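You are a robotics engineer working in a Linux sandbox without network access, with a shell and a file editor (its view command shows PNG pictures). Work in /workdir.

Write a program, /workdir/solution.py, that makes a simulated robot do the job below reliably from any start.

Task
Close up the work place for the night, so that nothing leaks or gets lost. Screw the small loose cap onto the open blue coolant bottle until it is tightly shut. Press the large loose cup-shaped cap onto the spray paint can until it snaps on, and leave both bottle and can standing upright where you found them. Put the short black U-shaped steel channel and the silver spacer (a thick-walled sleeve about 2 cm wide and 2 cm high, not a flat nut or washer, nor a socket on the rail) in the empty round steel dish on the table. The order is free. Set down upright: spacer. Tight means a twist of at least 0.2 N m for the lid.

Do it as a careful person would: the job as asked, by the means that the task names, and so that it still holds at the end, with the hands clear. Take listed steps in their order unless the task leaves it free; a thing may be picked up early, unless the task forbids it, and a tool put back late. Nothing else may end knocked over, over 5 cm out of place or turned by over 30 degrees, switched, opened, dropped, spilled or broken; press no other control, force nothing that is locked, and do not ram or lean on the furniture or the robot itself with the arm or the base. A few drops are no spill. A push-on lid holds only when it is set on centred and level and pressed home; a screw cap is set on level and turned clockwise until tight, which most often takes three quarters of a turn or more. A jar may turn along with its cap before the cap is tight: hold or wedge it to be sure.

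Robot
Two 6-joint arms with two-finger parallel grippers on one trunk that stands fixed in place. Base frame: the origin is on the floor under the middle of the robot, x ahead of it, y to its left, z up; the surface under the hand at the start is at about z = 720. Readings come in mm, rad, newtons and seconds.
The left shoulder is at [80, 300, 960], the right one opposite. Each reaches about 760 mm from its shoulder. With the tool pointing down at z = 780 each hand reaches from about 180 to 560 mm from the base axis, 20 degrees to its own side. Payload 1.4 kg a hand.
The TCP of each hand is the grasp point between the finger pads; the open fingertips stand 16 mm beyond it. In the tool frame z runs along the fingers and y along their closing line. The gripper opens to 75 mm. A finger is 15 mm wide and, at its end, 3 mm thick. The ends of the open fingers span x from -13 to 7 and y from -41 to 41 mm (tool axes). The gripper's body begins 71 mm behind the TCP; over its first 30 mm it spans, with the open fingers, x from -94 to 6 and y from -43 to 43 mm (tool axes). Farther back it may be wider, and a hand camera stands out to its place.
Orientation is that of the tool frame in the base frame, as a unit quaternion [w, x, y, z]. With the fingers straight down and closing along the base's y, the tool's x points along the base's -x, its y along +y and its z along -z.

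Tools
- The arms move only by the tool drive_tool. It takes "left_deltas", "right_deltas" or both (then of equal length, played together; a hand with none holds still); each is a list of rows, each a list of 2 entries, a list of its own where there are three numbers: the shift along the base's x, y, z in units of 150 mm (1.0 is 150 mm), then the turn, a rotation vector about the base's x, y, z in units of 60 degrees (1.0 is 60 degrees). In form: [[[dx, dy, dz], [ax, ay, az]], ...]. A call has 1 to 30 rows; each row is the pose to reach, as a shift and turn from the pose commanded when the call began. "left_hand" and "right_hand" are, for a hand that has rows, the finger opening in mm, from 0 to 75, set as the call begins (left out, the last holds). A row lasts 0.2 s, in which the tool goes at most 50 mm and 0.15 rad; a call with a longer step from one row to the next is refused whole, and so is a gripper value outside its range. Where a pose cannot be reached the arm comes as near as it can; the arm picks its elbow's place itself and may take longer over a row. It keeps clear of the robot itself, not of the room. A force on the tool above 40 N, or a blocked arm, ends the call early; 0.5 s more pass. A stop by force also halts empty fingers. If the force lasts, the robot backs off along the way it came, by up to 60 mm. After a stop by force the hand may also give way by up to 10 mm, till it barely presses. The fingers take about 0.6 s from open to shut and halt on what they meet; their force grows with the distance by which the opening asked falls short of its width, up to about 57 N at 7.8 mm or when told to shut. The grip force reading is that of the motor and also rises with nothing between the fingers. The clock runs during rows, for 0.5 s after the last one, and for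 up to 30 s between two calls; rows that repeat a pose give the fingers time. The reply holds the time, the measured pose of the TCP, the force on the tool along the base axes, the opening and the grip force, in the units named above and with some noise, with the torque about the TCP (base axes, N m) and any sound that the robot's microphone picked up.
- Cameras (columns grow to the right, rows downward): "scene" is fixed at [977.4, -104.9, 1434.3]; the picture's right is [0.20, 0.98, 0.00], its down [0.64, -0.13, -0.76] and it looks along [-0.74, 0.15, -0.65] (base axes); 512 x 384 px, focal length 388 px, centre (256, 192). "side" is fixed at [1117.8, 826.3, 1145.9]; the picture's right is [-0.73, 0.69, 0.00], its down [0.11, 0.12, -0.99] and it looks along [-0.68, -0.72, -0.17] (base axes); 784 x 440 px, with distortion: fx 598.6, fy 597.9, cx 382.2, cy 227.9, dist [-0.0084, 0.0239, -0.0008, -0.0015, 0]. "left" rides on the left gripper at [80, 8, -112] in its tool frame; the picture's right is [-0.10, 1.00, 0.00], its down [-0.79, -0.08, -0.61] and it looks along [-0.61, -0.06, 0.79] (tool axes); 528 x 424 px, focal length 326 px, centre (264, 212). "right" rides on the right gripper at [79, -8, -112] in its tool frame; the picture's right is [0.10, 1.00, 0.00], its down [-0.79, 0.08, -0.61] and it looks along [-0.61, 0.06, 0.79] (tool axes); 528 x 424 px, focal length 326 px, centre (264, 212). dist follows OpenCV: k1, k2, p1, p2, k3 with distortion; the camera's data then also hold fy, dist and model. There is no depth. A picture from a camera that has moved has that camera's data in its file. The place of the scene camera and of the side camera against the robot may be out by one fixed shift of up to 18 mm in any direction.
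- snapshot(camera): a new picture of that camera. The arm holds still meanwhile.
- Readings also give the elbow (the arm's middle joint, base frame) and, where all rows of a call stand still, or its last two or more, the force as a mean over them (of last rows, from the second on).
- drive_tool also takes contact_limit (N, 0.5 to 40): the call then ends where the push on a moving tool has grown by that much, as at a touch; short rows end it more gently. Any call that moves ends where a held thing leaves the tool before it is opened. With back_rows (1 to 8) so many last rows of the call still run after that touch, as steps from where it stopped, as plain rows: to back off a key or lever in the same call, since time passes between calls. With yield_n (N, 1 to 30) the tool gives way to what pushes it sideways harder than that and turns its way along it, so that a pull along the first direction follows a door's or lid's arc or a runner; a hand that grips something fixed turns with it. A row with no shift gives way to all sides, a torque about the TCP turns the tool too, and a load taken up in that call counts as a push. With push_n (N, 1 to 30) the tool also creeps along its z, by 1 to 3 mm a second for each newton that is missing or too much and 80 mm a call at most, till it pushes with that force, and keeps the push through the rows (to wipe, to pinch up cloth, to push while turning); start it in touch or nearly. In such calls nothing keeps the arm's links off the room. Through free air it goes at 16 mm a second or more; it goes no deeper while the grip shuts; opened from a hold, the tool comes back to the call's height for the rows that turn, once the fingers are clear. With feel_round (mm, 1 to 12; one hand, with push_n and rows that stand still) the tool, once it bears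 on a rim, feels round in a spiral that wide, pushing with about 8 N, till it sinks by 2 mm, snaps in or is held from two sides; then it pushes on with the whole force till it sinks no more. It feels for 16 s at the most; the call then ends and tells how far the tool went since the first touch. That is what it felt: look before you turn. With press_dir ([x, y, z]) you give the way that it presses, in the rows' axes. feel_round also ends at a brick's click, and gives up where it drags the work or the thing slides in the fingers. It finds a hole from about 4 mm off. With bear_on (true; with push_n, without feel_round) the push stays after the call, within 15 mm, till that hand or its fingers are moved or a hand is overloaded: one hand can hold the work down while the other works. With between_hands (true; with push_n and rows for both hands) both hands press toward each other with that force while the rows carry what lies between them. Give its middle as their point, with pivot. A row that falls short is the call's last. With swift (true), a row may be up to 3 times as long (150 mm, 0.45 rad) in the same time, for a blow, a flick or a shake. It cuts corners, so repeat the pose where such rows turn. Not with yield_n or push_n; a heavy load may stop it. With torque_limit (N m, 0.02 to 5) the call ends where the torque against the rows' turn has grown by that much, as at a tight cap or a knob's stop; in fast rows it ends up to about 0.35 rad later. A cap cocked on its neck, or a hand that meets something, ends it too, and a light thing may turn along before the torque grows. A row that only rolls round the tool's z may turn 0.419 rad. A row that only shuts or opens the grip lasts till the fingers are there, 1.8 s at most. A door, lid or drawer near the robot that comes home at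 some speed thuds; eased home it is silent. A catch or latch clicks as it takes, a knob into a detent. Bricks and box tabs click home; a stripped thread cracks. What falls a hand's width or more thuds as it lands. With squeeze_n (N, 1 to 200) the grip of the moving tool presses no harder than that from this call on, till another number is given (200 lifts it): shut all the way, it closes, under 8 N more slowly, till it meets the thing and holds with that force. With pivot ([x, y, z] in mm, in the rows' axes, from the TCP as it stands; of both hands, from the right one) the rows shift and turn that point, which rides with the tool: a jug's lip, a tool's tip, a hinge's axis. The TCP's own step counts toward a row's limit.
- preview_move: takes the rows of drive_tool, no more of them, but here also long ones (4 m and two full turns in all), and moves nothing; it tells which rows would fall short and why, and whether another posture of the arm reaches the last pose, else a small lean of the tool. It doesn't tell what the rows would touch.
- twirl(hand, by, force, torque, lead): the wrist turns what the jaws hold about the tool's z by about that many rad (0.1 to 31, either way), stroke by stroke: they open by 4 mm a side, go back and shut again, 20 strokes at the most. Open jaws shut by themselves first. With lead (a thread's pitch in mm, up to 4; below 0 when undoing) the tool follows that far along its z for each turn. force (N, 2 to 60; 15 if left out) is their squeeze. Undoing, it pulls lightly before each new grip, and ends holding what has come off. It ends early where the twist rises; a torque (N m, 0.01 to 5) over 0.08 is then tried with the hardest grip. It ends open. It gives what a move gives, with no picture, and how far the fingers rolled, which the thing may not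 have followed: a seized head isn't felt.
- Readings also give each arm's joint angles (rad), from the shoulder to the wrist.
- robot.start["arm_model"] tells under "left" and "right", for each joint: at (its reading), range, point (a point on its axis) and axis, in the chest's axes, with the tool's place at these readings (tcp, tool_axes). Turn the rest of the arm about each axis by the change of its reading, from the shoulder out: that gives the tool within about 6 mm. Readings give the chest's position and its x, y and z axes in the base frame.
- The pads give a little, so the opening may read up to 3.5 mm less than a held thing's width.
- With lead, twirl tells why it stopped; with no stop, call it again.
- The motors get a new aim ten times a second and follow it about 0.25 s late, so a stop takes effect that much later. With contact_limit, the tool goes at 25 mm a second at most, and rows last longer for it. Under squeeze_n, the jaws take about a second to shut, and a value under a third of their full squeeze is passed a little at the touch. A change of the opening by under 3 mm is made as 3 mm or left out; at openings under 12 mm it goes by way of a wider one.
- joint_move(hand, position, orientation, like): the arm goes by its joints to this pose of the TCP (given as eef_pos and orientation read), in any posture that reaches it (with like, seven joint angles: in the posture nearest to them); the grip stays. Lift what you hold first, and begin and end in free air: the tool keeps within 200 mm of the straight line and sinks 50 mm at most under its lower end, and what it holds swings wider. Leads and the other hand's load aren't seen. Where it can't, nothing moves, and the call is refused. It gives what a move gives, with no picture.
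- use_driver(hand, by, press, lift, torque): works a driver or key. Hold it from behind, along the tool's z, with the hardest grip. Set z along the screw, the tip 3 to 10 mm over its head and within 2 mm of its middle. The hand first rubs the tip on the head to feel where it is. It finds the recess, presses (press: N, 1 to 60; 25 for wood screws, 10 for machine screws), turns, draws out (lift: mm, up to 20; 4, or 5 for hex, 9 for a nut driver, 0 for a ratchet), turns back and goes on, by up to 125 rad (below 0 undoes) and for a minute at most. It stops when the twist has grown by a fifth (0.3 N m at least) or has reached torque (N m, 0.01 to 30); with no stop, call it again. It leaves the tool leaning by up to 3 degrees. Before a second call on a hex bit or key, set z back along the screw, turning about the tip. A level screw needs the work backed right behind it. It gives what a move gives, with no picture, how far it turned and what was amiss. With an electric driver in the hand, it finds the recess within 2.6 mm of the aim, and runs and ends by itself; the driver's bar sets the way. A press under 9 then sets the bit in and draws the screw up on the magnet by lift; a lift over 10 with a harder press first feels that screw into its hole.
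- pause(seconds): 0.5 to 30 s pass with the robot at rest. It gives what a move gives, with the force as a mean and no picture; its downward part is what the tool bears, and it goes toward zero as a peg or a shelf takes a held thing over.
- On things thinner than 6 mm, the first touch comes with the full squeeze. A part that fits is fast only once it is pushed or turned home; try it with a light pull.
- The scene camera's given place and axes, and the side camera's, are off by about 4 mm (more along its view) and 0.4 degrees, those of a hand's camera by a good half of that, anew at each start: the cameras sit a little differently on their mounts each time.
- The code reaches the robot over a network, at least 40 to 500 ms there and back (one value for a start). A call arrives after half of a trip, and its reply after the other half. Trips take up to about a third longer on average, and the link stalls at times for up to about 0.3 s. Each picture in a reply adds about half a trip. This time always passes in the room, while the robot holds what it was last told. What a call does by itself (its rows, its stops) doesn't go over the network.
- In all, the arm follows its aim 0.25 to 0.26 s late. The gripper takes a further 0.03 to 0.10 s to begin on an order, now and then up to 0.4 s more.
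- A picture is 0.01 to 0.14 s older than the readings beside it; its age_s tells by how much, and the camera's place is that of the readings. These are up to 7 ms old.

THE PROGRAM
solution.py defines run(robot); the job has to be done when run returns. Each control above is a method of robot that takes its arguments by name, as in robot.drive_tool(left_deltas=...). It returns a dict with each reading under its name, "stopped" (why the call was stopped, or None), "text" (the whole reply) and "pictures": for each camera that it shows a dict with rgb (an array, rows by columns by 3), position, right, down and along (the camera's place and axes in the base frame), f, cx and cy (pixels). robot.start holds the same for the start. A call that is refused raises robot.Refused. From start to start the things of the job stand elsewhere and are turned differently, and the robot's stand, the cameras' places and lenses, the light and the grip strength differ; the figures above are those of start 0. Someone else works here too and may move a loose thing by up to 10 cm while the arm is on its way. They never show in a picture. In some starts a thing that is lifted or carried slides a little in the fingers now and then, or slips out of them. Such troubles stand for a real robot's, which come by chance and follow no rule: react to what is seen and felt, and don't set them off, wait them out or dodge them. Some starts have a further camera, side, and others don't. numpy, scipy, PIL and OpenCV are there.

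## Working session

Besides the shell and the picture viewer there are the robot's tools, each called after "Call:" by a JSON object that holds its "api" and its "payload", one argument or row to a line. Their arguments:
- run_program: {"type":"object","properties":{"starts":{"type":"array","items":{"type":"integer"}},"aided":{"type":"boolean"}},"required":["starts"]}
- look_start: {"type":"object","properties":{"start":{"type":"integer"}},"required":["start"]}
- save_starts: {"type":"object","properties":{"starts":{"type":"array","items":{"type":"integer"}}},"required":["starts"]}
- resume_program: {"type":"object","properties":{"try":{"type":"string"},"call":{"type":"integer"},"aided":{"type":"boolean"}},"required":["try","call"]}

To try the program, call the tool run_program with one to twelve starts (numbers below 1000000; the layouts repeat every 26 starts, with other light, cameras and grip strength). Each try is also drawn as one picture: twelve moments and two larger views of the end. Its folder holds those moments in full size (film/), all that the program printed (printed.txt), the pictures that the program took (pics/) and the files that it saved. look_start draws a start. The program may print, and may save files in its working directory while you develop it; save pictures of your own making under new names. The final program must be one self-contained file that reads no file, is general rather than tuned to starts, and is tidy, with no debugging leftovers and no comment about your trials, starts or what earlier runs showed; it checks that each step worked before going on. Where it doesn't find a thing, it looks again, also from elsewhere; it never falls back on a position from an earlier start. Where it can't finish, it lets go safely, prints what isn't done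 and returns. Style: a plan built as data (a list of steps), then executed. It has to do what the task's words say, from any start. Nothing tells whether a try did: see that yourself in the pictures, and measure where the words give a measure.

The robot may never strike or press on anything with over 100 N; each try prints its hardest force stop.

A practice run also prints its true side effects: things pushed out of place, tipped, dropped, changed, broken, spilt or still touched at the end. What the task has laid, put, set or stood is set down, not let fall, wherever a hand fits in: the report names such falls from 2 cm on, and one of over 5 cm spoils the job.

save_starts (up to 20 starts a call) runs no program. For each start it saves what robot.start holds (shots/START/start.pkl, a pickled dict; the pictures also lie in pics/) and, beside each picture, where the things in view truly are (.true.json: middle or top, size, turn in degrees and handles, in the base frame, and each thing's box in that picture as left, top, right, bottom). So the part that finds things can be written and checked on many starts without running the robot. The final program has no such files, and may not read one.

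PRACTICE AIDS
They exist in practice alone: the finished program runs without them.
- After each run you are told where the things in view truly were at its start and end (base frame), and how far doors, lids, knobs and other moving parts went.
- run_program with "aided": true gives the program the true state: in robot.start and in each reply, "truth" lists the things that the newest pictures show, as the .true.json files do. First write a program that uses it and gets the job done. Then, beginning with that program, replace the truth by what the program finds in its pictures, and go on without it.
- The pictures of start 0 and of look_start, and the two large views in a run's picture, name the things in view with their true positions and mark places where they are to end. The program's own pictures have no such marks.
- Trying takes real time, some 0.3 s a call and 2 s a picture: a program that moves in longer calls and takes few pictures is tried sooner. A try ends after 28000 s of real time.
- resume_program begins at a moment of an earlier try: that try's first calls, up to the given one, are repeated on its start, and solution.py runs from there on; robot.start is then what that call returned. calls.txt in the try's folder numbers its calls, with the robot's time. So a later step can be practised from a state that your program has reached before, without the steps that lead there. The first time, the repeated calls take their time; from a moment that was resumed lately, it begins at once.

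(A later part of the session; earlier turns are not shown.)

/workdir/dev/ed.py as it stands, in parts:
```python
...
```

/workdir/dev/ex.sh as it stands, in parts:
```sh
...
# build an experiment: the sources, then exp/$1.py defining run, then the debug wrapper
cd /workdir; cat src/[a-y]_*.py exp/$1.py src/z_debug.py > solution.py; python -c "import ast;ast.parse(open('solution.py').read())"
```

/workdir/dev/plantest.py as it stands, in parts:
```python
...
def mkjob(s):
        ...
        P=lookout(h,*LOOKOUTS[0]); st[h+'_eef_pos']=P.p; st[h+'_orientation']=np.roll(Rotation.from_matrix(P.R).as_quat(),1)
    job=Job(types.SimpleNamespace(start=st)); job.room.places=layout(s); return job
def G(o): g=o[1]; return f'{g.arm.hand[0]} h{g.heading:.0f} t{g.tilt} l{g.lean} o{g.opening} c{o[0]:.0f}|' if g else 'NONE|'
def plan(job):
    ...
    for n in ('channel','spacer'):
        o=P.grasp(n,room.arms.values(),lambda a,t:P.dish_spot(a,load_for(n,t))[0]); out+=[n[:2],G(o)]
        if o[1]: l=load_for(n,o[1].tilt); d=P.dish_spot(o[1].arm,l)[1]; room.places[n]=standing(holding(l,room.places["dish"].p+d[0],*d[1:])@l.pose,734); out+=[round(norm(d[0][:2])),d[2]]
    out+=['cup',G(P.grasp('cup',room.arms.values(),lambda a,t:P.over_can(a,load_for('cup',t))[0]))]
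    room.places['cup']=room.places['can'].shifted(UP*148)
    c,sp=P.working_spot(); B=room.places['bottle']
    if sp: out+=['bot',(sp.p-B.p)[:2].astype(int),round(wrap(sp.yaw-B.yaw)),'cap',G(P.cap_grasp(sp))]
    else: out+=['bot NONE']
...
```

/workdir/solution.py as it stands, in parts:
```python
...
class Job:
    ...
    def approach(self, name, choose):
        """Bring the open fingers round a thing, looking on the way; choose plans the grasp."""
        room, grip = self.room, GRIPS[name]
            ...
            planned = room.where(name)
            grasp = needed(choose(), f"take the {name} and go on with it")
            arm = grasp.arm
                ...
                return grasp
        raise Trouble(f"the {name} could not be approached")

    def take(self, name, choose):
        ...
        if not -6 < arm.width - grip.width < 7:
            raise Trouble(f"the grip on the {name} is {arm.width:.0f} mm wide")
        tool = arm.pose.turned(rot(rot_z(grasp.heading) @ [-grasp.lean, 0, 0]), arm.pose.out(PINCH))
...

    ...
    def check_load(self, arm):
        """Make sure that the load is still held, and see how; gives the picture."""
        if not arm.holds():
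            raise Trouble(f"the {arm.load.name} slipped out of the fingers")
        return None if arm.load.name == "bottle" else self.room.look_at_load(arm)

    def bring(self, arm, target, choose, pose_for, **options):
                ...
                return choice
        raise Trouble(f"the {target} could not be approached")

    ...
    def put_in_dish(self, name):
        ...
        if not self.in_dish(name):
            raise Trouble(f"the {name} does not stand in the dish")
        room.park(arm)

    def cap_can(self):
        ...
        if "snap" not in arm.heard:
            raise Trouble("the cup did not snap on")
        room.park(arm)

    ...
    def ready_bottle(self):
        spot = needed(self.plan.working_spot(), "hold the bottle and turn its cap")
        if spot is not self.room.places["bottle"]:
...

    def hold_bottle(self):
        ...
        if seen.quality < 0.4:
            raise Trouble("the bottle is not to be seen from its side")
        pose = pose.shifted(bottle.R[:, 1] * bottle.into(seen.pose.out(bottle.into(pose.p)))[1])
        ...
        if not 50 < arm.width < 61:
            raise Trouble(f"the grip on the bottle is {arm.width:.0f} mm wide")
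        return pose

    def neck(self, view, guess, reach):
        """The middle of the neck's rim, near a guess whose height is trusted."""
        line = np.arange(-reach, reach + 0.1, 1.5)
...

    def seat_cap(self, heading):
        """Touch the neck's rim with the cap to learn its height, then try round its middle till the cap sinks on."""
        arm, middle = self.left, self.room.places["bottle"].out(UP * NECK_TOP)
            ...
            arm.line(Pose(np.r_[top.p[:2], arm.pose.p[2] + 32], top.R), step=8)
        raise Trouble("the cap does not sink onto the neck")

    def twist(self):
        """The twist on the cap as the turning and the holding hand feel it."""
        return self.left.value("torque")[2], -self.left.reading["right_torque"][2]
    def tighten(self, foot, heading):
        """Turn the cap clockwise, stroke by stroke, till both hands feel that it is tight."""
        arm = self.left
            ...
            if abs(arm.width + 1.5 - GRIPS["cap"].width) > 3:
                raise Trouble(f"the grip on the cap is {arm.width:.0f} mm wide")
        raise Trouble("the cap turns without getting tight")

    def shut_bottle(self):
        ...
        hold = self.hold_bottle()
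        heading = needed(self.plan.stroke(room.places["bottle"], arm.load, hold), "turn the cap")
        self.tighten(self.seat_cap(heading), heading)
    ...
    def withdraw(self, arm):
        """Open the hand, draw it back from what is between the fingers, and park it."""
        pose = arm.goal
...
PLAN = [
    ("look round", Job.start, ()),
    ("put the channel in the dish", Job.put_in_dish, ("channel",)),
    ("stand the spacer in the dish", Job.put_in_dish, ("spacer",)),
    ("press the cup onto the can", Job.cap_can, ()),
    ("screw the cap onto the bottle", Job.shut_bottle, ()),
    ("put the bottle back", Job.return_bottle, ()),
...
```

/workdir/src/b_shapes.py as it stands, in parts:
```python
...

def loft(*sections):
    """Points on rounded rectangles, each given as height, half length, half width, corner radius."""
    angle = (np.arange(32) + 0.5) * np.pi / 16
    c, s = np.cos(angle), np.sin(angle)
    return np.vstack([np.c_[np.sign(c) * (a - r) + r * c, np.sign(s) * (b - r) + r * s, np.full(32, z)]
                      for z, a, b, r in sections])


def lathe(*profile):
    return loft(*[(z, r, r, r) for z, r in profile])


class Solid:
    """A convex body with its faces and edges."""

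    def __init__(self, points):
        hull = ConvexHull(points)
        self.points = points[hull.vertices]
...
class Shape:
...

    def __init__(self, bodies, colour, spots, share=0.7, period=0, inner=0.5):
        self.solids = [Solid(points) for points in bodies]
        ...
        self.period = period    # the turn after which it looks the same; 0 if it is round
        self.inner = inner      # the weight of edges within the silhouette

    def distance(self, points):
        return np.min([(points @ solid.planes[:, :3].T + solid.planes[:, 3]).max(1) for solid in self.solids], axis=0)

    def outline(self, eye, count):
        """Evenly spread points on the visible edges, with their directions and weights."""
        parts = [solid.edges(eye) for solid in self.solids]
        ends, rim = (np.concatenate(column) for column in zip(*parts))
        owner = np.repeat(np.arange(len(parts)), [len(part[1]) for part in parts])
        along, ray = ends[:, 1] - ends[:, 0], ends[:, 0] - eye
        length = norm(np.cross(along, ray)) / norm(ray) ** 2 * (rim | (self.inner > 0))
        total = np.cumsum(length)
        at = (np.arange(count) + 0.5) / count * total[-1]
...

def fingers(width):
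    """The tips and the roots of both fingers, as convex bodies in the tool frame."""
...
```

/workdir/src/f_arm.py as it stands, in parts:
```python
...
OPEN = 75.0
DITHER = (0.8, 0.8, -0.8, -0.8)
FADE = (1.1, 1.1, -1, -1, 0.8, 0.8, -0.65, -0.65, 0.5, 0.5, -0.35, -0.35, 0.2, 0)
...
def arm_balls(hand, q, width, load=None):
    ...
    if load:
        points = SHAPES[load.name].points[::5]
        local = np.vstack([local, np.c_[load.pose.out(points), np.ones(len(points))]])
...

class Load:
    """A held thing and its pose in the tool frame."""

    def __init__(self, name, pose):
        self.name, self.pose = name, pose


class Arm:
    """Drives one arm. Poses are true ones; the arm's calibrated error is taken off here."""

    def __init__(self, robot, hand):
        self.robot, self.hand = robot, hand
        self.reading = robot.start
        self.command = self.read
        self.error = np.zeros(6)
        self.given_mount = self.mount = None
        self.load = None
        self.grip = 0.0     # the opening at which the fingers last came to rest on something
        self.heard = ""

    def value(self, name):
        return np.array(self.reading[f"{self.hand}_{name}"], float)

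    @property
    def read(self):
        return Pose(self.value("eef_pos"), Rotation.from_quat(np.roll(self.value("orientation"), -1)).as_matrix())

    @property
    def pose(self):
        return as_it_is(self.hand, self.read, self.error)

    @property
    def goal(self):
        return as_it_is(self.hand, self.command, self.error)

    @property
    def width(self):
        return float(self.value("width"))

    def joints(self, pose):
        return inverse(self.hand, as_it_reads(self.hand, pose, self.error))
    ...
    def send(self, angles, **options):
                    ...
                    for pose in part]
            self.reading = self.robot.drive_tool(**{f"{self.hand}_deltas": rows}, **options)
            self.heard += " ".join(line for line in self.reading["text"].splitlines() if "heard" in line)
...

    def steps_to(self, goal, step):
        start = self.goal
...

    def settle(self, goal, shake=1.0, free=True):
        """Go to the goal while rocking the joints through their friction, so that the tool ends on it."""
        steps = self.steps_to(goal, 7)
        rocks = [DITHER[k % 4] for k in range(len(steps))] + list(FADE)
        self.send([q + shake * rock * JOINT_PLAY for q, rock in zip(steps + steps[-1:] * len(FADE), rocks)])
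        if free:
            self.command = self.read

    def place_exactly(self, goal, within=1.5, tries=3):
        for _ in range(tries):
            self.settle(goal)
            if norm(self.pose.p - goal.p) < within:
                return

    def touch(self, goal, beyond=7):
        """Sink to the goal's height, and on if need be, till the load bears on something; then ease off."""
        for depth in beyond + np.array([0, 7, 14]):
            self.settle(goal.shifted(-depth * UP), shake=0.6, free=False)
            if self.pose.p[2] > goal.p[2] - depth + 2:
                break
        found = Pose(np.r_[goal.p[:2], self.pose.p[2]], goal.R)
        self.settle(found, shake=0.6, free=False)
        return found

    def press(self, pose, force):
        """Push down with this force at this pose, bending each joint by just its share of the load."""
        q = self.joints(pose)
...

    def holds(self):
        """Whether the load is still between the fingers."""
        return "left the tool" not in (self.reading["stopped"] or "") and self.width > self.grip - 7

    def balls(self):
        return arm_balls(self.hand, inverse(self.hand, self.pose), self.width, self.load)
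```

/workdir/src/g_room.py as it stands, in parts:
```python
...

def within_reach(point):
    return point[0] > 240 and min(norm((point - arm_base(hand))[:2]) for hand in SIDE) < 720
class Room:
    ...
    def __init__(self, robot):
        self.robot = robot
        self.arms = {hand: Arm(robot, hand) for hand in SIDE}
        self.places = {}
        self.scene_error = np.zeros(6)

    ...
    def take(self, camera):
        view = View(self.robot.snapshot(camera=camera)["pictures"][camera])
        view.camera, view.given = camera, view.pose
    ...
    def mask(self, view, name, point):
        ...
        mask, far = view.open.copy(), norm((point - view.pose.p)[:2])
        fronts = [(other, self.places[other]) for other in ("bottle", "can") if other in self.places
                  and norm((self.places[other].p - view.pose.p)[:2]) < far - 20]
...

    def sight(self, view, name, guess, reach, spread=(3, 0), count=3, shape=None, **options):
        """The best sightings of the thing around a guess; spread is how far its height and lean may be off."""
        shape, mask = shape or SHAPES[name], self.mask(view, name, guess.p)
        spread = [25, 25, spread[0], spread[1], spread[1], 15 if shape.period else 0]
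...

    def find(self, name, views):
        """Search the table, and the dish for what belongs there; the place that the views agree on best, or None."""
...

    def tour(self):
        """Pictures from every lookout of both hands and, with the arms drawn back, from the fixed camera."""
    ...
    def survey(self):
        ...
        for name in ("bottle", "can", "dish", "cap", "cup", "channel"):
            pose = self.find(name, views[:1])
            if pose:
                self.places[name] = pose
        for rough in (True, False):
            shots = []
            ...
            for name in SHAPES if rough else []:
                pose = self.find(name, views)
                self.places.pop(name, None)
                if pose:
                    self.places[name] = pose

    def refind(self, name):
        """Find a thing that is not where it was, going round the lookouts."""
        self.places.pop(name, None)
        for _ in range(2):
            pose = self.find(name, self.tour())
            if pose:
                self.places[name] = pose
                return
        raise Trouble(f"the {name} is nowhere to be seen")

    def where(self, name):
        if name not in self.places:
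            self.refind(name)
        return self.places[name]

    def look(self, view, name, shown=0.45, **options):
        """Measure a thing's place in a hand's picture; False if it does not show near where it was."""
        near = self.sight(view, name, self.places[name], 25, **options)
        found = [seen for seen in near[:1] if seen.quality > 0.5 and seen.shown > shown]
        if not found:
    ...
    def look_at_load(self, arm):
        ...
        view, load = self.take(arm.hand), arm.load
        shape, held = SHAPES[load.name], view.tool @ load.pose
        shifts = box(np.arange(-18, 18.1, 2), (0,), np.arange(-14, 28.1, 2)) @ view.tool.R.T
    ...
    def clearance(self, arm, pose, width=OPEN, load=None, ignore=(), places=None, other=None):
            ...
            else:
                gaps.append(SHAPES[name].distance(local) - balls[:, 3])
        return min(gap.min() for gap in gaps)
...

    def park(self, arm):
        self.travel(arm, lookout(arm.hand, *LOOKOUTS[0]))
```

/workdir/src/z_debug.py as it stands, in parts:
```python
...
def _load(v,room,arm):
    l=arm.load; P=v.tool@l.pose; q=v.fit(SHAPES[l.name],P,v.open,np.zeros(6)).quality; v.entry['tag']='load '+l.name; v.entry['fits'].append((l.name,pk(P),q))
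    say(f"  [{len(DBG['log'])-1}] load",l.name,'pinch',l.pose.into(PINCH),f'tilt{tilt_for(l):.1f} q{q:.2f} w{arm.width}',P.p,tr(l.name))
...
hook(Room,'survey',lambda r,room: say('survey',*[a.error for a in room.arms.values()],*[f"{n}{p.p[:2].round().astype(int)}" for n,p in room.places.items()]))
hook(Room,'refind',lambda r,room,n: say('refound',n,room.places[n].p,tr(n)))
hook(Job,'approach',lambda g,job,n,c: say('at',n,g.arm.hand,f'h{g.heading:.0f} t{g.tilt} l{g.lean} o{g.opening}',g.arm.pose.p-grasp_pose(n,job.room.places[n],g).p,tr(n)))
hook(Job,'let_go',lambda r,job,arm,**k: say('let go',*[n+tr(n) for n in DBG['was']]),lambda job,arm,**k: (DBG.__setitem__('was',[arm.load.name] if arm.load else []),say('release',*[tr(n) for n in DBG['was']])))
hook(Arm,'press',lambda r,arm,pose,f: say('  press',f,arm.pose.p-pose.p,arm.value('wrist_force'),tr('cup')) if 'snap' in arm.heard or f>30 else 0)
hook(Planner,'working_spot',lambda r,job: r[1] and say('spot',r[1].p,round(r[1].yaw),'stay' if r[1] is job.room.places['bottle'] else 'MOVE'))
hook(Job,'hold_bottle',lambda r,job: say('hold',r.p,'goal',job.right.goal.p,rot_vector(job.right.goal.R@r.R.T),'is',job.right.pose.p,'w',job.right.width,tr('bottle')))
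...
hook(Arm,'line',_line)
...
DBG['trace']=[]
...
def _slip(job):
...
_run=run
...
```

```bash
cd /workdir; cat runs/030_start7/out.txt | sed 's/, / /g; s/  */ /g'
```

```text
14s#8 park [ 0.2 0.6 -0.8] [ 0.1 -0.2 0.1] [ 0.1 -0.1 0.3 -0.3 0.1 0. ] [ 0.3 0.9 -0.6] [ -0.1 -12.2 0. 105.6 74.4 90.1 0. ]
21s#10 travel [-0.1 -0.9 5.6] [ 0. 0.1 -0.1] [-0.1 -0.2 -1. 1.3 -0.1 -0. ] [-9.9 5. 1.9] [ 28. 70.2 0. 42.8 27.1 105.9 16.9]
25s#11 settle 1 [-1.4 0.4 -3. ] [ 0.1 0.3 -0.2] [ 0. -0. 0.6 -0.4 -0.2 -0.2] [ 5.3 -3.6 -1.5] [ 28. 73.1 0. 45.5 21.7 105.8 16.9]
29s#12 settle 1 [-0.2 1. -0.5] [-0. 0.1 -0. ] [ 0.1 -0.1 0.3 -0.1 -0.1 -0.1] [-5.1 2.7 0.1] [ 27.9 72.9 0. 45.3 22. 105.8 17. ]
33s#13 settle 1.6 [-0.3 -0.3 -1.8] [0.2 0.2 0.1] [-0.1 0.6 -0.9 0.6 0.1 0.1] [-3.8 1.2 -0.5] [ 28.1 73.5 0. 44.3 22.5 106.1 17. ]
36s#14 settle 1 [-1.3 0.3 -4.2] [0.1 0.5 0. ] [-0. 0.5 -0.3 0.3 -0.1 0.1] [-0.8 0.3 0.2] [ 28. 73.4 0. 44.9 22.1 106. 17.1]
38s#16 stay [-1.3 0.3 -4.2] [0.1 0.5 0. ] [-0. 0.5 -0.3 0.3 -0.1 0.1] [ 0.3 0.5 -0.5] [ 28. 73.4 0. 44.9 22.2 106. 17.1]
42s#17 dz 10 [-1.1 1.1 -3.5] [-0. 0.1 -0. ] [ 0.1 -0.2 1.1 -0.9 -0.1 -0. ] [ 8.3 -5.4 -1.4] [ 27.9 71.8 0. 45.8 22.6 105.9 17.1]
46s#18 dz 0 [-1.5 1.8 -2.9] [-0. 0.1 -0. ] [ 0.1 -0.5 1.6 -1. -0.1 -0.1] [ 1.8 -1.2 -0.5] [ 27.9 72.6 0. 46.4 21.1 105.9 16.9]
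50s#19 dz 10 [-1.2 1.3 -0.8] [-0. 0. -0.] [ 0.1 -0.6 1.4 -0.8 -0.1 -0.1] [-3. 1.3 0.1] [ 27.9 71.4 0. 46.2 22.4 105.9 17. ]
52s#21 play [0.1 1.2 0.1 0. 0.4 0.3] off [-0. -0.2 -0.7 0.4 -0. -0.1]
52s#21 width: 75.0
right_grasp_force: 0.1
right_joint angles: [0.003 -0.209 0.0 1.845 1.292 1.574 0.0]
right_elbow: [24.8 -300.0 1218.0]
left joints allow a turn about the tool's z of: [2.269 -1.745]
chest position: [0.1 -0.1 960.0]
chest axes: [[1.0 0.0 0.0] [0.0 1.0 0.0] [0.0 0.0 1.0]]
52s#21 end; cpu 1
```

```bash
cd /workdir; grep -h '  |' runs/028_*/out.txt | grep -v -E 'heard: snap|left the tool' | cut -c1-200 | head; cat > dev/t1.py <<'E'
import sys; sys.path.insert(0,'/workdir/dev')
from lib import *
for s in (3,4):
  T=pickle.load(open(f'/workdir/runs/028_start{s}/trace.pkl','rb'))
  for t in [t for t in T if t[1]=='left'][:17]:
    a,b=forward('left',t[2]),forward('left',t[3])
    print(t[0][:2],t[2].round().astype(int),(t[3]-t[2]).round(1),b.p-a.p,round((t[3]-t[2])[1:4].sum(),1))
  print()
E
python dev/t1.py | sed 's/  */ /g'
```

```text
1s#1   | left hand out of reach, approached as far as the arm can: row 4 (row 4: joint 4 at its end (1 is at the shoulder); short by 16.0 mm and 0.0 rad)
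sw [-12 18 74 70 0 0] [ 0.1 -0.6 0.5 0. 0.1 -0.2] [-2.2 1.5 1. ] -0.0
sw [-35 1 94 73 0 0] [ 0.1 0.4 -0.3 -0.3 -0. -0. ] [ 2.6 -1.1 -0.5] -0.2
sw [ 0 -12 105 75 0 0] [-0.4 0.5 -0.4 -0.2 0.1 0.1] [ 2.8 -1.6 0.4] -0.2
sw [-43 71 38 45 -24 -41] [ 0.2 -0.6 -0.5 0.5 0.5 0.3] [3.5 0.8 7.7] -0.6
se [-43 74 38 42 -24 -41] [ 0.2 0. 0.1 0.2 0. -0.2] [ 0.8 2.4 -0.9] 0.3
se [-43 74 38 42 -24 -41] [-0.2 -0.1 0.8 -0.9 -0.1 0.1] [-1.1 -1.7 -1.8] -0.3
se [-43 74 38 42 -24 -41] [ 0. 0.5 -0.9 0.6 -0. 0. ] [-0. 0.1 -0.9] 0.2
se [-43 76 39 39 -24 -41] [-0. -0.5 0.3 -0.3 -0. -0. ] [ 0.9 -1.2 3.5] -0.5
se [-43 76 39 39 -24 -41] [-0. -0.2 0.3 0. 0.2 0.1] [-0.6 0.6 0.4] 0.1
sw [-37 52 74 10 -7 -8] [-0.2 1.2 0.2 0.4 -0.3 -0.3] [ -6. 1. -14.5] 1.8
sw [-26 50 79 11 0 -1] [-0.2 1.1 0.2 -0.2 -0.3 -0.3] [ -4.6 -0.6 -12. ] 1.2
sw [-26 64 52 24 0 -1] [-0.2 -1. 1.7 -0.6 -0.1 -0.2] [-3.9 -0.8 0.5] 0.1
se [-26 67 54 19 0 -1] [-0. 0.8 0.2 0.3 -0. -0. ] [-4.5 1.6 -9.8] 1.3
se [-26 70 55 16 0 -1] [ 0.1 -0.5 0.1 -0.5 -0.1 -0. ] [ 3. -1.1 5.6] -0.9
se [-26 69 55 17 0 -1] [ 0.1 -0.3 0.3 -0.1 -0.1 0. ] [-0.1 0.7 1.3] -0.0
sw [-26 49 79 12 0 -1] [ 0. 0.4 -1. 0.2 -0.1 -0.1] [ 3.4 -1.4 1.7] -0.4
sw [-26 26 99 35 0 -1] [ 0.1 -0.1 -1.1 0.1 -0.1 -0.2] [ 5.9 -2.4 6.2] -1.2

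sw [-12 18 74 70 0 0] [ 0.3 -0.7 0.7 -0. -0.1 0. ] [-2.4 2. 1. ] -0.0
sw [-35 1 94 73 0 0] [ 0.5 0.6 -0.4 -0.1 -0.2 0.3] [ 3. -0.3 -0.7] 0.0
sw [ 0 -12 105 75 0 0] [-0.4 0.2 -0.1 -0.1 0. 0. ] [ 1.1 -1.3 -0.2] -0.0
sw [-53 43 91 19 11 15] [ 0.3 -1. 0.8 -0.1 -0.3 -0.1] [0.1 2.4 4. ] -0.3
sw [-46 50 81 9 -7 16] [-0.3 -0.7 0.7 -0.1 0.5 -0.2] [-2.1 0.1 2.9] -0.1
se [-46 52 82 5 -7 16] [-0.1 0.2 0.2 0. 0. -0.1] [-1.8 1.2 -3.7] 0.5
se [-46 52 82 5 -7 16] [ 0.1 -0.1 -0.2 -0. -0.1 0.1] [ 1.4 -0.8 2.3] -0.3
se [-46 52 82 5 -7 16] [-0.1 -0.2 0.3 -0.1 0. 0.1] [-1.7 0.2 -0.3] 0.1
se [-47 56 83 1 -6 16] [ 0.1 0.1 -0.6 0.4 -0.1 -0.1] [ 1.8 -0.8 1.8] -0.1
se [-47 56 83 1 -6 16] [ 0. -0.1 0. -0.1 0.3 -0.1] [1.4 0.3 0.9] -0.2
sw [-47 49 77 18 10 7] [ 0. 1.3 0.7 0.1 -0.8 0.4] [ -6.9 3.9 -16.7] 2.1
sw [-37 47 80 16 4 -1] [-0.2 1.3 0.1 0.5 0.1 0.5] [ -5.8 2. -14.1] 1.9
sw [-37 62 50 31 5 -1] [ 0. -0.7 1.1 -0. -0.1 0.2] [-3. 1.8 -0.2] 0.5
se [-37 64 54 25 5 -1] [-0. 0.5 0.8 0.1 -0. 0. ] [ -4.7 3.4 -10.1] 1.4
se [-37 66 56 21 5 -1] [-0. -0.7 -0.1 -0.1 -0. 0.1] [ 2.4 -2.2 8.2] -0.9
se [-37 65 55 22 5 -1] [ 0. -0.1 0. -0.1 -0.1 0.1] [ 0.3 -0.8 1.2] -0.2
sw [-37 46 78 19 5 -1] [ 0.1 0.5 -1. 0.3 -0.2 -0. ] [ 2.6 -1.9 0.8] -0.2
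```

```bash
cd /workdir; cat > dev/t1.py <<'E'
import sys; sys.path.insert(0,'/workdir/dev')
from lib import *
L=load(28,9); ims=[]
for i in (21,22):
    e=L[i]; v=View(e['pic']); v.pose=Pose(*e['pose']); T=Pose(*e['tool'])
    tips=Shape(fingers(e['width'])[:2],'dark',box((2,),(0,),(0,)),inner=0)
    n,p,q=e['fits'][0]
    print(T.into(Pose(*p).out(UP*51)),fingertip_shift(v,T,e['width']),T.p,e['truth']['cup']['centre'])
    ims.append(drawfit(v,e['pic']['rgb'],[(SHAPES[n],Pose(*p),(0,255,0)),(tips,T,(255,0,0))],1.6)[:450,150:720])
mont(ims,2,'/workdir/v/a.png',['21','22'])
T=pickle.load(open(f'/workdir/runs/028_start9/trace.pkl','rb'))
for t in T[-16:]:
    a,b=forward(t[1],t[2]),forward(t[1],t[3])
    print(t[0][:2],t[2].round().astype(int),(t[3]-t[2]).round(1),b.p-a.p,round((t[3]-t[2])[1:4].sum(),1))
E
python dev/t1.py | sed 's/  */ /g' | head -9
```

```text
[10.7 0.9 21.7] [-0.1 -0. 0.2] [ 569.4 -275.1 791.5] [570.0, -270.0, 746.0]
[ 9.5 0.5 10. ] [-0.3 -0. 0.3] [ 572.2 -265.1 782.1] [573.0, -268.0, 747.0]
se [-5 64 60 51 38 84] [-0.5 -1.5 -1.9 2.5 1.7 -1. ] [ 5.2 -0.3 22.5] -0.9
sw [ 3 21 83 32 6 10] [-0.3 2.7 5.8 -3.6 1.4 2.4] [ -8.5 -1.2 -52.7] 4.9
sw [16 18 86 29 -3 2] [-0.5 2.2 6. -3.7 1.5 2.1] [ -8.7 -4.3 -50.2] 4.5
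sw [-11 20 72 72 -2 2] [ 0.2 -0.4 0.6 0.3 -0.1 -0.1] [-3.3 1.8 -0.4] 0.5
sw [-34 3 93 75 -2 2] [ 0.5 0.7 -0.5 -0.4 -0.3 -0.5] [ 4.6 -0.5 -0.9] -0.2
sw [ 2 -10 105 76 -2 2] [-0.5 0.7 -0.4 -0.3 0.2 0.1] [ 3.3 -1.3 -0.8] -0.0
sw [13 18 75 69 -3 1] [ 0.2 1. 10.1 -6.8 1.7 1.8] [-10.3 2.3 -52.1] 4.4
```

View /workdir/v/a.png

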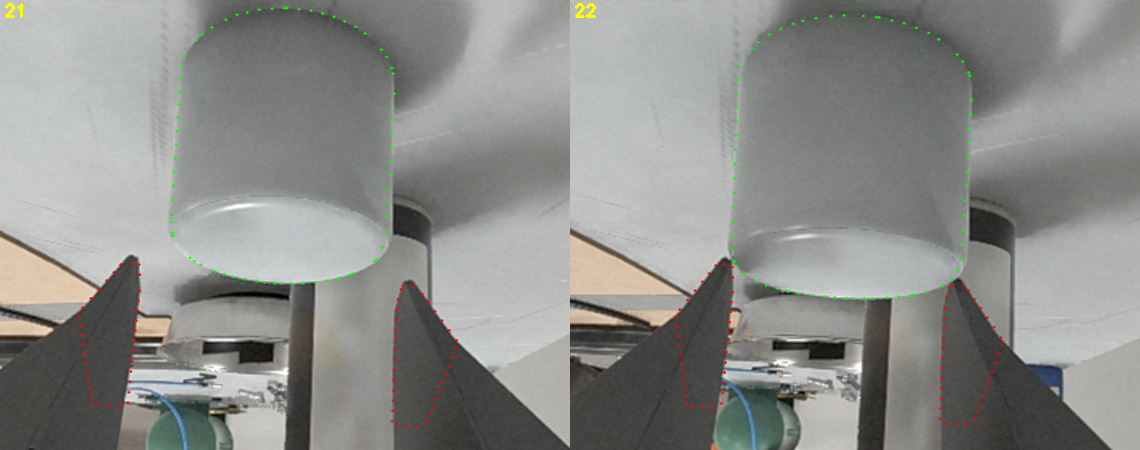

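```bash
cd /workdir; cat > dev/t1.py <<'E'
import sys; sys.path.insert(0,'/workdir/dev')
from lib import *
ims=[]
for s,i in ((0,39),(2,27),(3,27),(6,30),(7,37),(8,29)):
    e=load(28,s)[i]; v=View(e['pic']); v.pose=Pose(*e['pose']); T=Pose(*e['tool']); B=Pose(*e['places']['bottle'])
    for body in fingers(e['width']) + [GRIPPER_BODY]: v.cover(v.open, T.out(body))
    sh=SHAPES['bottle']
    R=[v.fit(sh,B.shifted(B.R[:,1]*y),v.open,[6,10,4,3,0,0]) for y in range(-16,17,4)]
    b=max(R,key=lambda r:r.quality)
    print(s,[(round(B.into(r.pose.out(UP*110))[1]),round(r.quality,2)) for r in R],B.into(b.pose.out(UP*110)),round(B.yaw),e['truth']['bottle']['yaw'])
    # colour
    F=Pose(B.p,rot_z(bearing(T.R[:,2]))); ys=np.arange(-60,60.1,1)
    blue=np.array([v.sample(v.colour('blue'),v.project(F.out(box((-45,),ys,(z,))))[None])[0] for z in range(70,141,10)])>0.5
    print('   colour',[(ys[b_].min(),ys[b_].max()) for b_ in blue[::3] if b_.any()], np.sign(F.R[:,1]@B.R[:,1]))
    ims.append(drawfit(v,e['pic']['rgb'],[(sh,b.pose,(0,255,0))],1)[:340,110:410])
mont(ims,6,'/workdir/v/a.png',list('023678'))
E
python dev/t1.py | sed 's/np.float64//g; s/[(),]//g'
```

```text
0 [-18 0.47 -10 0.53 -10 0.53 -6 0.32 1 0.3 4 0.19 9 0.2 12 0.16 14 0.2] [ 15.5  -9.9 114.8] 26 -151.0
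   colour [-34.0 36.0 -34.0 60.0 -33.0 8.0] 1.0
2 [-14 0.32 -13 0.25 -5 0.74 -5 0.74 -4 0.73 0 0.26 6 0.09 11 0.0 16 0.0] [ 16.3  -4.7 114.2] 38 -138.0
   colour [-28.0 20.0 -29.0 14.0 -29.0 38.0] 1.0
3 [-15 0.09 -8 0.38 -4 0.79 -4 0.78 -4 0.78 2 0.4 3 0.32 8 0.18 17 0.14] [ 14.   -3.8 120.9] 73 75.0
   colour [-28.0 21.0 -24.0 21.0 -24.0 22.0] 1.0
6 [-17 0.09 -9 0.35 -4 0.81 -4 0.81 0 0.41 2 0.34 3 0.28 10 0.0 18 0.0] [ 18.1  -4.3 110.2] 41 42.0
   colour [-26.0 20.0 -24.0 41.0 -25.0 32.0] 1.0
7 [-15 0.38 -11 0.58 -11 0.58 -7 0.28 0 0.12 0 0.13 5 0.0 13 0.0 19 0.03] [ 12.1 -10.8 119.3] 49 -132.0
   colour [-36.0 53.0 -36.0 53.0 -33.0 53.0] 1.0
8 [-13 0.57 -13 0.57 -8 0.78 -5 0.41 -3 0.53 1 0.41 9 0.24 11 0.2 13 0.2] [ 23.1  -7.9 118.2] 55 58.0
   colour [-42.0 41.0 -32.0 40.0 -32.0 40.0] 1.0
```

View /workdir/v/a.png

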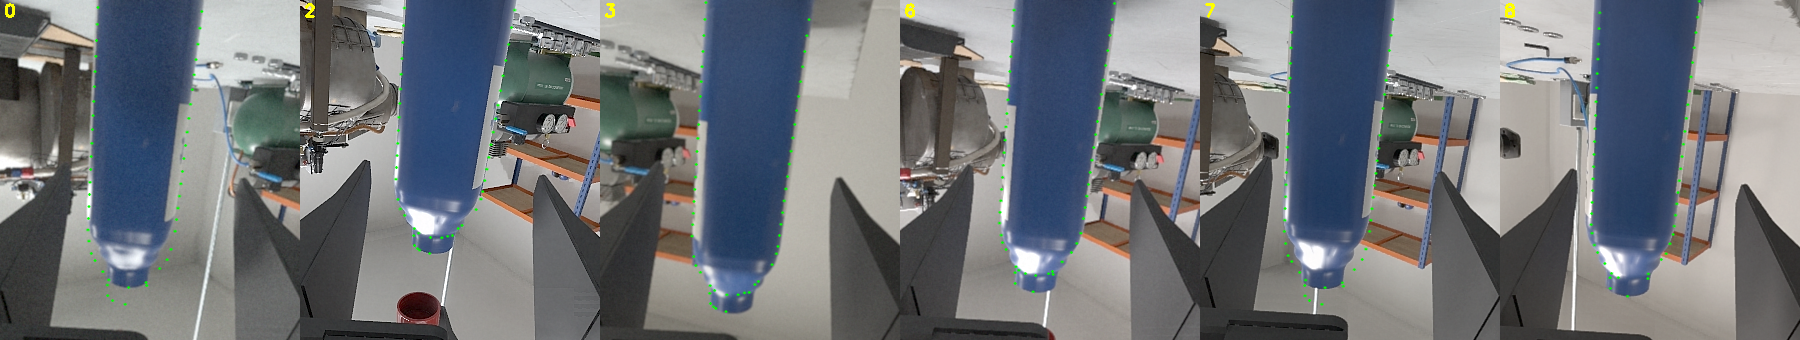

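```bash
cd /workdir; cat > dev/t1.py <<'E'
import sys; sys.path.insert(0,'/workdir/dev')
from lib import *
def loft2(*sections):
    angle = np.arange(40) * np.pi / 20
    c, s = np.cos(angle), np.sin(angle)
    return np.vstack([np.c_[[a, b] * np.c_[c, s] / ((abs(c) ** n + abs(s) ** n) ** (1 / n))[:, None], np.full(40, z)] for z, a, b, n in sections])
def mk(x):
    return Shape([loft2((0,x[0]-3.5,x[1]-3.5,x[2]),(5,x[0]-.5,x[1]-.5,x[2]),(146,x[0],x[1],x[2]),(162,x[3],x[4],x[5]),(172,x[6],x[7],x[8]),(186,x[9],x[10],2.2),(199,17,16.5,2)),lathe((198,16.4),(x[11],16.3))],'blue',SHAPES['bottle'].spots,period=180)
D=[]
for s,side in ((0,39),(2,27),(3,27),(6,30),(7,37),(8,29)):
    L=load(28,s)
    for i,e in enumerate(L[:side+1]):
        if e['cam']=='scene' or 'bottle' not in e['truth'] or i<7 or i!=side and 'look bottle' not in e['tag'] and i%3: continue
        v=View(e['pic']); v.pose=Pose(*e['pose']); T=Pose(*e['tool'])
        for body in fingers(e['width']) + [GRIPPER_BODY]: v.cover(v.open, T.out(body))
        for h,(n,p) in e['loads'].items():
            if h==e['cam'] and n!='bottle': v.cover(v.open,(T@Pose(*p)).out(SHAPES[n].points))
        B=tpose(e['truth']['bottle']); sh=mk([58.3,28.5,3.5,53.3,26,3,44,23,2.6,29,20.5,214.6])
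        c=v.search(sh,B.p,20,v.open,heights=(-8,0,8),yaws=[B.yaw],count=3)
        R=[v.fit(sh,p,v.open,[15,15,8,2,2,3]) for p in c]
        if R:
            b=max(R,key=lambda r:r.quality)
            if b.quality>0.55 and b.shown>0.4: D.append((v,b.pose,B,i==side))
print(len(D),sum(d[3] for d in D))
def ev(sh): return np.mean([v.fit(sh,p,v.open,[3,3,3,1,1,1],span=3).quality for v,p,B,s in D])
x=np.array([58.3,28.5,3.5,53.3,26,3,44,23,2.6,29,20.5,214.6]); st=np.array([1,.6,.5,1.5,1,.5,1.5,1,.4,1.5,1,1.5])
best=ev(mk(x)); print('old',ev(SHAPES['bottle']),best)
for it in range(3):
    for k in range(len(x)):
        for d in (1,-1):
            y=x.copy(); y[k]+=d*st[k]; q=ev(mk(y))
            if q>best+0.0007: x,best=y,q; break
    print(x.round(2).tolist(),round(best,3),flush=True); st*=0.8
for v,p,B,s in D:
    if s: r=v.fit(mk(x),p,v.open,[10,10,8,2,2,3]); print(round(r.quality,2),B.into(r.pose.out(UP*110)))
E
time python dev/t1.py
```

```text
21 6
old 0.6956572753308956 0.7821080311808105
[59.3, 27.9, 3.5, 54.8, 26.0, 3.0, 44.0, 23.0, 2.6, 29.0, 20.5, 214.6] 0.795
[59.3, 27.9, 3.5, 54.8, 26.0, 3.0, 44.0, 23.0, 2.6, 29.0, 20.5, 214.6] 0.795
[59.3, 27.9, 3.5, 54.8, 26.0, 3.0, 44.0, 23.0, 2.6, 29.0, 20.5, 214.6] 0.795
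0.78 [ 2.1  6.4 94.3]
0.78 [  5.3   2.  101.8]
0.76 [ 14.9   1.3 127.6]
0.8 [ 15.3   1.6 123.3]
0.79 [-16.4   8.1 109.3]
0.83 [  5.8  -2.4 111.4]
real	0m24.307s
user	0m23.955s
sys	0m0.520s
```

```bash
cd /workdir; cp -r src src_v3; python - <<'E'
import sys; sys.path.insert(0,'dev')
from ed import *
# ---- shapes
between('b_shapes.py','def loft(','class Solid','''def loft(*sections):
    """Points on superellipses, each given as height, half length, half width and exponent."""
    angle = (np.arange(32) + 0.5) * np.pi / 16
    circle = np.c_[np.cos(angle), np.sin(angle)]
    return np.vstack([np.c_[circle * [a, b] / np.linalg.norm(circle, n, axis=1)[:, None], np.full(32, z)]
                      for z, a, b, n in sections])


def lathe(*profile):
    return loft(*[(z, r, r, 2) for z, r in profile])


# Where and how a thing is gripped. Skews are the turns allowed from closing along its x; a round thing has none.
Grip = collections.namedtuple("Grip", "height width openings squeeze leans skews", defaults=(30, (0,), ()))


''')
sub('b_shapes.py','period=0, inner=0.5):','period=0, inner=0.5, grip=None):')
sub('b_shapes.py','''# the weight of edges within the silhouette
''','''# the weight of edges within the silhouette
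        self.grip = grip
        self.upright = None     # of a toppled thing: the pose that its upright shape has in this frame

    def toppled(self, turn, period, grip):
        """The same thing resting on another side."""
        points = self.points @ turn.T
        move = Pose(-np.r_[(points.max(0) + points.min(0))[:2] / 2, points[:, 2].min()], turn)
        shape = Shape([move.out(solid.points) for solid in self.solids], self.colour, move.out(self.spots),
                      self.share, period, self.inner, grip)
        shape.upright = move
        return shape
''')
between('b_shapes.py','CAN = [','def fingers','''LEANS = (0, -11, 11, -19, 19)
BOTTLE = loft((0, 55.8, 24.4, 3.5), (5, 58.8, 27.4, 3.5), (146, 59.3, 27.9, 3.5), (162, 54.8, 26, 3),
              (172, 44, 23, 2.6), (186, 29, 20.5, 2.2), (199, 17, 16.5, 2))
CAN = [lathe((2, 31.8), (146, 31.8)), lathe((146, 31.7), (158, 25.6), (166, 17)),
       lathe((164, 16), (169.5, 16)), lathe((168, 7.2), (178.5, 7))]
CAP = lathe((0, 19.3), (20, 19.3), (21.5, 17.8))
CAN_FROM_ABOVE = Shape(CAN, "any", lathe((158, 20))[::8])
NECK = Shape([lathe((200, 16.4), (214.6, 16.3))], "blue", box((-7, 7), (-7, 7), (210,)), inner=1.0)
CAPPED_BOTTLE = Shape([BOTTLE, CAP + 205 * UP], "red", box((-8, 8), (-8, 8), (212, 221)), period=180,
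                      grip=Grip(221, 40, (68,)))
SHAPES = {
    "bottle": Shape([BOTTLE, lathe((198, 16.4), (214.6, 16.3))], "blue", box((-14, 14), (0,), (155, 175, 190)),
                    period=180, grip=Grip(216, 34, (64,))),
    "can": Shape(CAN, "blue", lathe((139, 32))[::2], share=0.3),
    "dish": Bowl((13, 63), [lathe((0, 55.5), (42, 74.4))], "grey", lathe((20, 45))[::4], inner=1.0),
    "cap": Shape([CAP], "red", box((-8, 8), (-8, 8), (6, 16)), inner=0, grip=Grip(17, 40, (68, 56))),
    "cup": Shape([lathe((0, 32.4), (46, 30.5), (50, 29.6), (51.5, 27.5))], "plain", box((-14, 14), (-14, 14), (14, 38)),
                 grip=Grip(38, 66, (75,), 40)),
    "channel": Shape([box((-24, -22), (-17, 17), (0, 26)), box((22, 24), (-17, 17), (0, 26)),
                      box((-23, 23), (-17, 17), (0, 2))], "dark", box((-23, 23), (-9, 9), (8, 18)),
                     share=0.5, period=180, grip=Grip(19, 48, (72, 62), 30, LEANS, (0, -14, 14))),
    "spacer": Shape([lathe((0, 9.9), (20, 9.9)), lathe((20, 3.3), (20.1, 3.3))], "grey", box((-4, 4), (-4, 4), (6, 14)),
                    inner=1.0, grip=Grip(17, 20, (50, 36), 25, LEANS)),
}
TOPPLED = {
    "channel": [SHAPES["channel"].toppled(rot_x(180), 180, SHAPES["channel"].grip),
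                SHAPES["channel"].toppled(rot_x(90), 360, SHAPES["channel"].grip._replace(height=22)),
                SHAPES["channel"].toppled(rot_z(90) @ rot_y(90), 360, Grip(40, 34, (64, 52), 30, LEANS, (0,)))],
    "spacer": [SHAPES["spacer"].toppled(rot_x(90), 360, Grip(14, 20, (50, 36), 25, (0,), (0,)))],
}


''')
# ---- arm
between('f_arm.py','DITHER =','FADE','DITHER = np.outer((1, 1, -1, -1), [0.6, 0.8, 0.45, 0.45, 0.55, 0.55])      # as parts of the joints\' play\n')
sub('f_arm.py','SHAPES[load.name].points[::5]','load.shape.points[::5]')
between('f_arm.py','class Load:','    @property\n    def read','''class Load:
    """A held thing and its pose in the tool frame."""

    def __init__(self, name, shape, pose):
        self.name, self.shape, self.pose = name, shape, pose


class Link:
    """The way to the robot; keeps its last reply and the sounds that it told of."""

    def __init__(self, robot):
        self.robot, self.reading, self.heard = robot, robot.start, ""

    def drive(self, **arguments):
        try:
            self.reading = self.robot.drive_tool(**arguments)
        except self.robot.Refused as refusal:
            raise Trouble(f"a move was refused: {refusal}") from None
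        self.heard += " ".join(line for line in self.reading["text"].splitlines() if "heard" in line)
        return self.reading["stopped"]

    def picture(self, camera):
        return self.robot.snapshot(camera=camera)["pictures"][camera]


class Arm:
    """Drives one arm. Poses are true ones; the arm's calibrated error is taken off here."""

    def __init__(self, link, hand):
        self.link, self.hand = link, hand
        self.command = self.read
        self.error = np.zeros(6)
        self.given_mount = self.mount = None
        self.load = None
        self.grip = 0.0     # the opening at which the fingers last came to rest on something

    def value(self, name):
        return np.array(self.link.reading[f"{self.hand}_{name}"], float)

''')
between('f_arm.py','            self.reading = self.robot.drive_tool(**{f','    def steps_to','''            stopped = self.link.drive(**{f"{self.hand}_deltas": rows}, **options)
            self.command = self.read if stopped else part[-1]
            if stopped:
                raise Trouble(stopped)

''')
between('f_arm.py','    def settle(','    def touch(','''    def settle(self, goal, shake=1.0, free=True):
        """Go to the goal while rocking the joints through their friction; gives how far off the tool ends.

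        In free air what is then left is sag, and the next move makes up for it.
        """
        steps = self.steps_to(goal, 7)
        rocks = [DITHER[k % 4] for k in range(len(steps))] + list(FADE)
        self.send([q + shake * rock * JOINT_PLAY for q, rock in zip(steps + steps[-1:] * len(FADE), rocks)])
        if free and self.value("wrist_force")[2] < 4:
            self.command = self.read
        return norm(self.pose.p - goal.p)

    def place_exactly(self, goal, within=1.5):
        for _ in range(3):
            if self.settle(goal) < within:
                return

    def enter(self, goal):
        """Go the last stretch, with the fingers passing round a thing; False if they are held up."""
        miss = self.settle(goal, free=False)
        if 2.5 < miss < 7:
            self.command = self.read
            self.settle(goal, free=False)
        return miss < 7

''')
between('f_arm.py','    def holds(','    def balls(','''    def holds(self):
        """Whether what the fingers shut on is still between them."""
        lost = f"{self.hand} hand: the held thing left" in (self.link.reading["stopped"] or "")
        return not lost and self.width > self.grip - 7

''')
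# ---- room
sub('g_room.py','''        self.robot = robot
        self.arms = {hand: Arm(robot, hand) for hand in SIDE}
        self.places = {}
''','''        self.link = Link(robot)
        self.arms = {hand: Arm(self.link, hand) for hand in SIDE}
        self.places, self.shapes = {}, dict(SHAPES)
        self.first_places = {}
''')
sub('g_room.py','View(self.robot.snapshot(camera=camera)["pictures"][camera])','View(self.link.picture(camera))')
between('g_room.py','        fronts = [(other','    def sight(','''        fronts = [(other, self.shapes[other], self.places[other]) for other in ("bottle", "can")
                  if other in self.places and norm((self.places[other].p - view.pose.p)[:2]) < far - 20]
        for arm in self.arms.values():
            if arm.load:
                tool = view.tool if view.camera == arm.hand else arm.pose
                fronts.append((arm.load.name, arm.load.shape, tool @ arm.load.pose))
        for other, shape, pose in fronts:
            for solid in shape.solids if other != name else []:
                view.cover(mask, pose.out(solid.points))
        return mask

''')
sub('g_room.py','shape or SHAPES[name]','shape or self.shapes[name]')
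between('g_room.py','    def find(','    def tour(','''    def find(self, name, views, shapes=None):
        """Search the table, and the dish for what belongs there, and note the place that the views agree on best."""
        self.places.pop(name, None)
        areas = [WORK_AREA]
        if name in FOR_THE_DISH and "dish" in self.places:
            areas.append((self.places["dish"].out(UP * DISH_FLOOR), 55))
        others, top = [pose.p for other, pose in self.places.items() if other != "dish"], 0.5
        for shape, view, (centre, reach) in itertools.product(shapes or [self.shapes[name]], views, areas):
            for seen in self.sight(view, name, Pose(centre), reach, count=6, shape=shape):
                if seen.merit < 0.45 or not within_reach(seen.pose.p) or any(
                        norm((seen.pose.p - other)[:2]) < 20 for other in others):
                    continue
                votes = [seen] + [self.recheck(other, name, shape, seen.pose) for other in views if other is not view]
                weights = np.array([soft(vote.shown, 0.3, 0.9) for vote in votes])
                agreement = (weights @ [vote.quality for vote in votes] + 0.1) / (weights.sum() + 0.25)
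                if agreement > top:
                    self.places[name], self.shapes[name], top = standing(seen.pose, centre[2]), shape, agreement
        return name in self.places

    def recheck(self, view, name, shape, pose):
        """What this view shows at a place that another view suggests."""
        found = self.sight(view, name, pose, 14, count=1, shape=shape, yaws=[pose.yaw])
        shown = view.score(shape, pose, np.zeros((1, 3)), self.mask(view, name, pose.p), 0)[1][0]
        return found[0] if found else Sighting(pose, 0.0, shown, None)

''')
sub('g_room.py','''            pose = self.find(name, views[:1])
            if pose:
                self.places[name] = pose
''','''            self.find(name, views[:1])
''')
between('g_room.py','''                pose = self.find(name, views)
''','    def where(','''                self.find(name, views)
        self.first_places = dict(self.places)

    def refind(self, name):
        """Find a thing that is not where it was, or not as it was, going round the lookouts."""
        self.places.pop(name, None)
        shapes = [SHAPES[name]] + TOPPLED[name] if name in TOPPLED else None
        if not any(self.find(name, self.tour(), shapes) for _ in range(2)):
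            raise Trouble(f"the {name} is nowhere to be seen")

    def glance(self):
        """See from the fixed camera whether someone has moved one of the large things."""
        view = self.take("scene")
        for name in {"bottle", "can", "dish"} & set(self.places):
            for seen in self.sight(view, name, self.places[name], 125)[:1]:
                if seen.merit > 0.65 and apart(seen.pose, self.places[name]) > 25:
                    self.places[name] = standing(seen.pose)

''')
sub('g_room.py','def within_reach(','''def apart(one, other):
    return norm((one.p - other.p)[:2])


def within_reach(''')
sub('g_room.py','shape, held = SHAPES[load.name], view.tool','shape, held = load.shape, view.tool')
sub('g_room.py','gaps.append(SHAPES[name].distance(local)','gaps.append(self.shapes[name].distance(local)')
E
cat > src/h_plan.py <<'E'
# ---------------------------------------------------------------- choosing poses

TILTS = (10, 15, 20, 25, 30, 35, 40)
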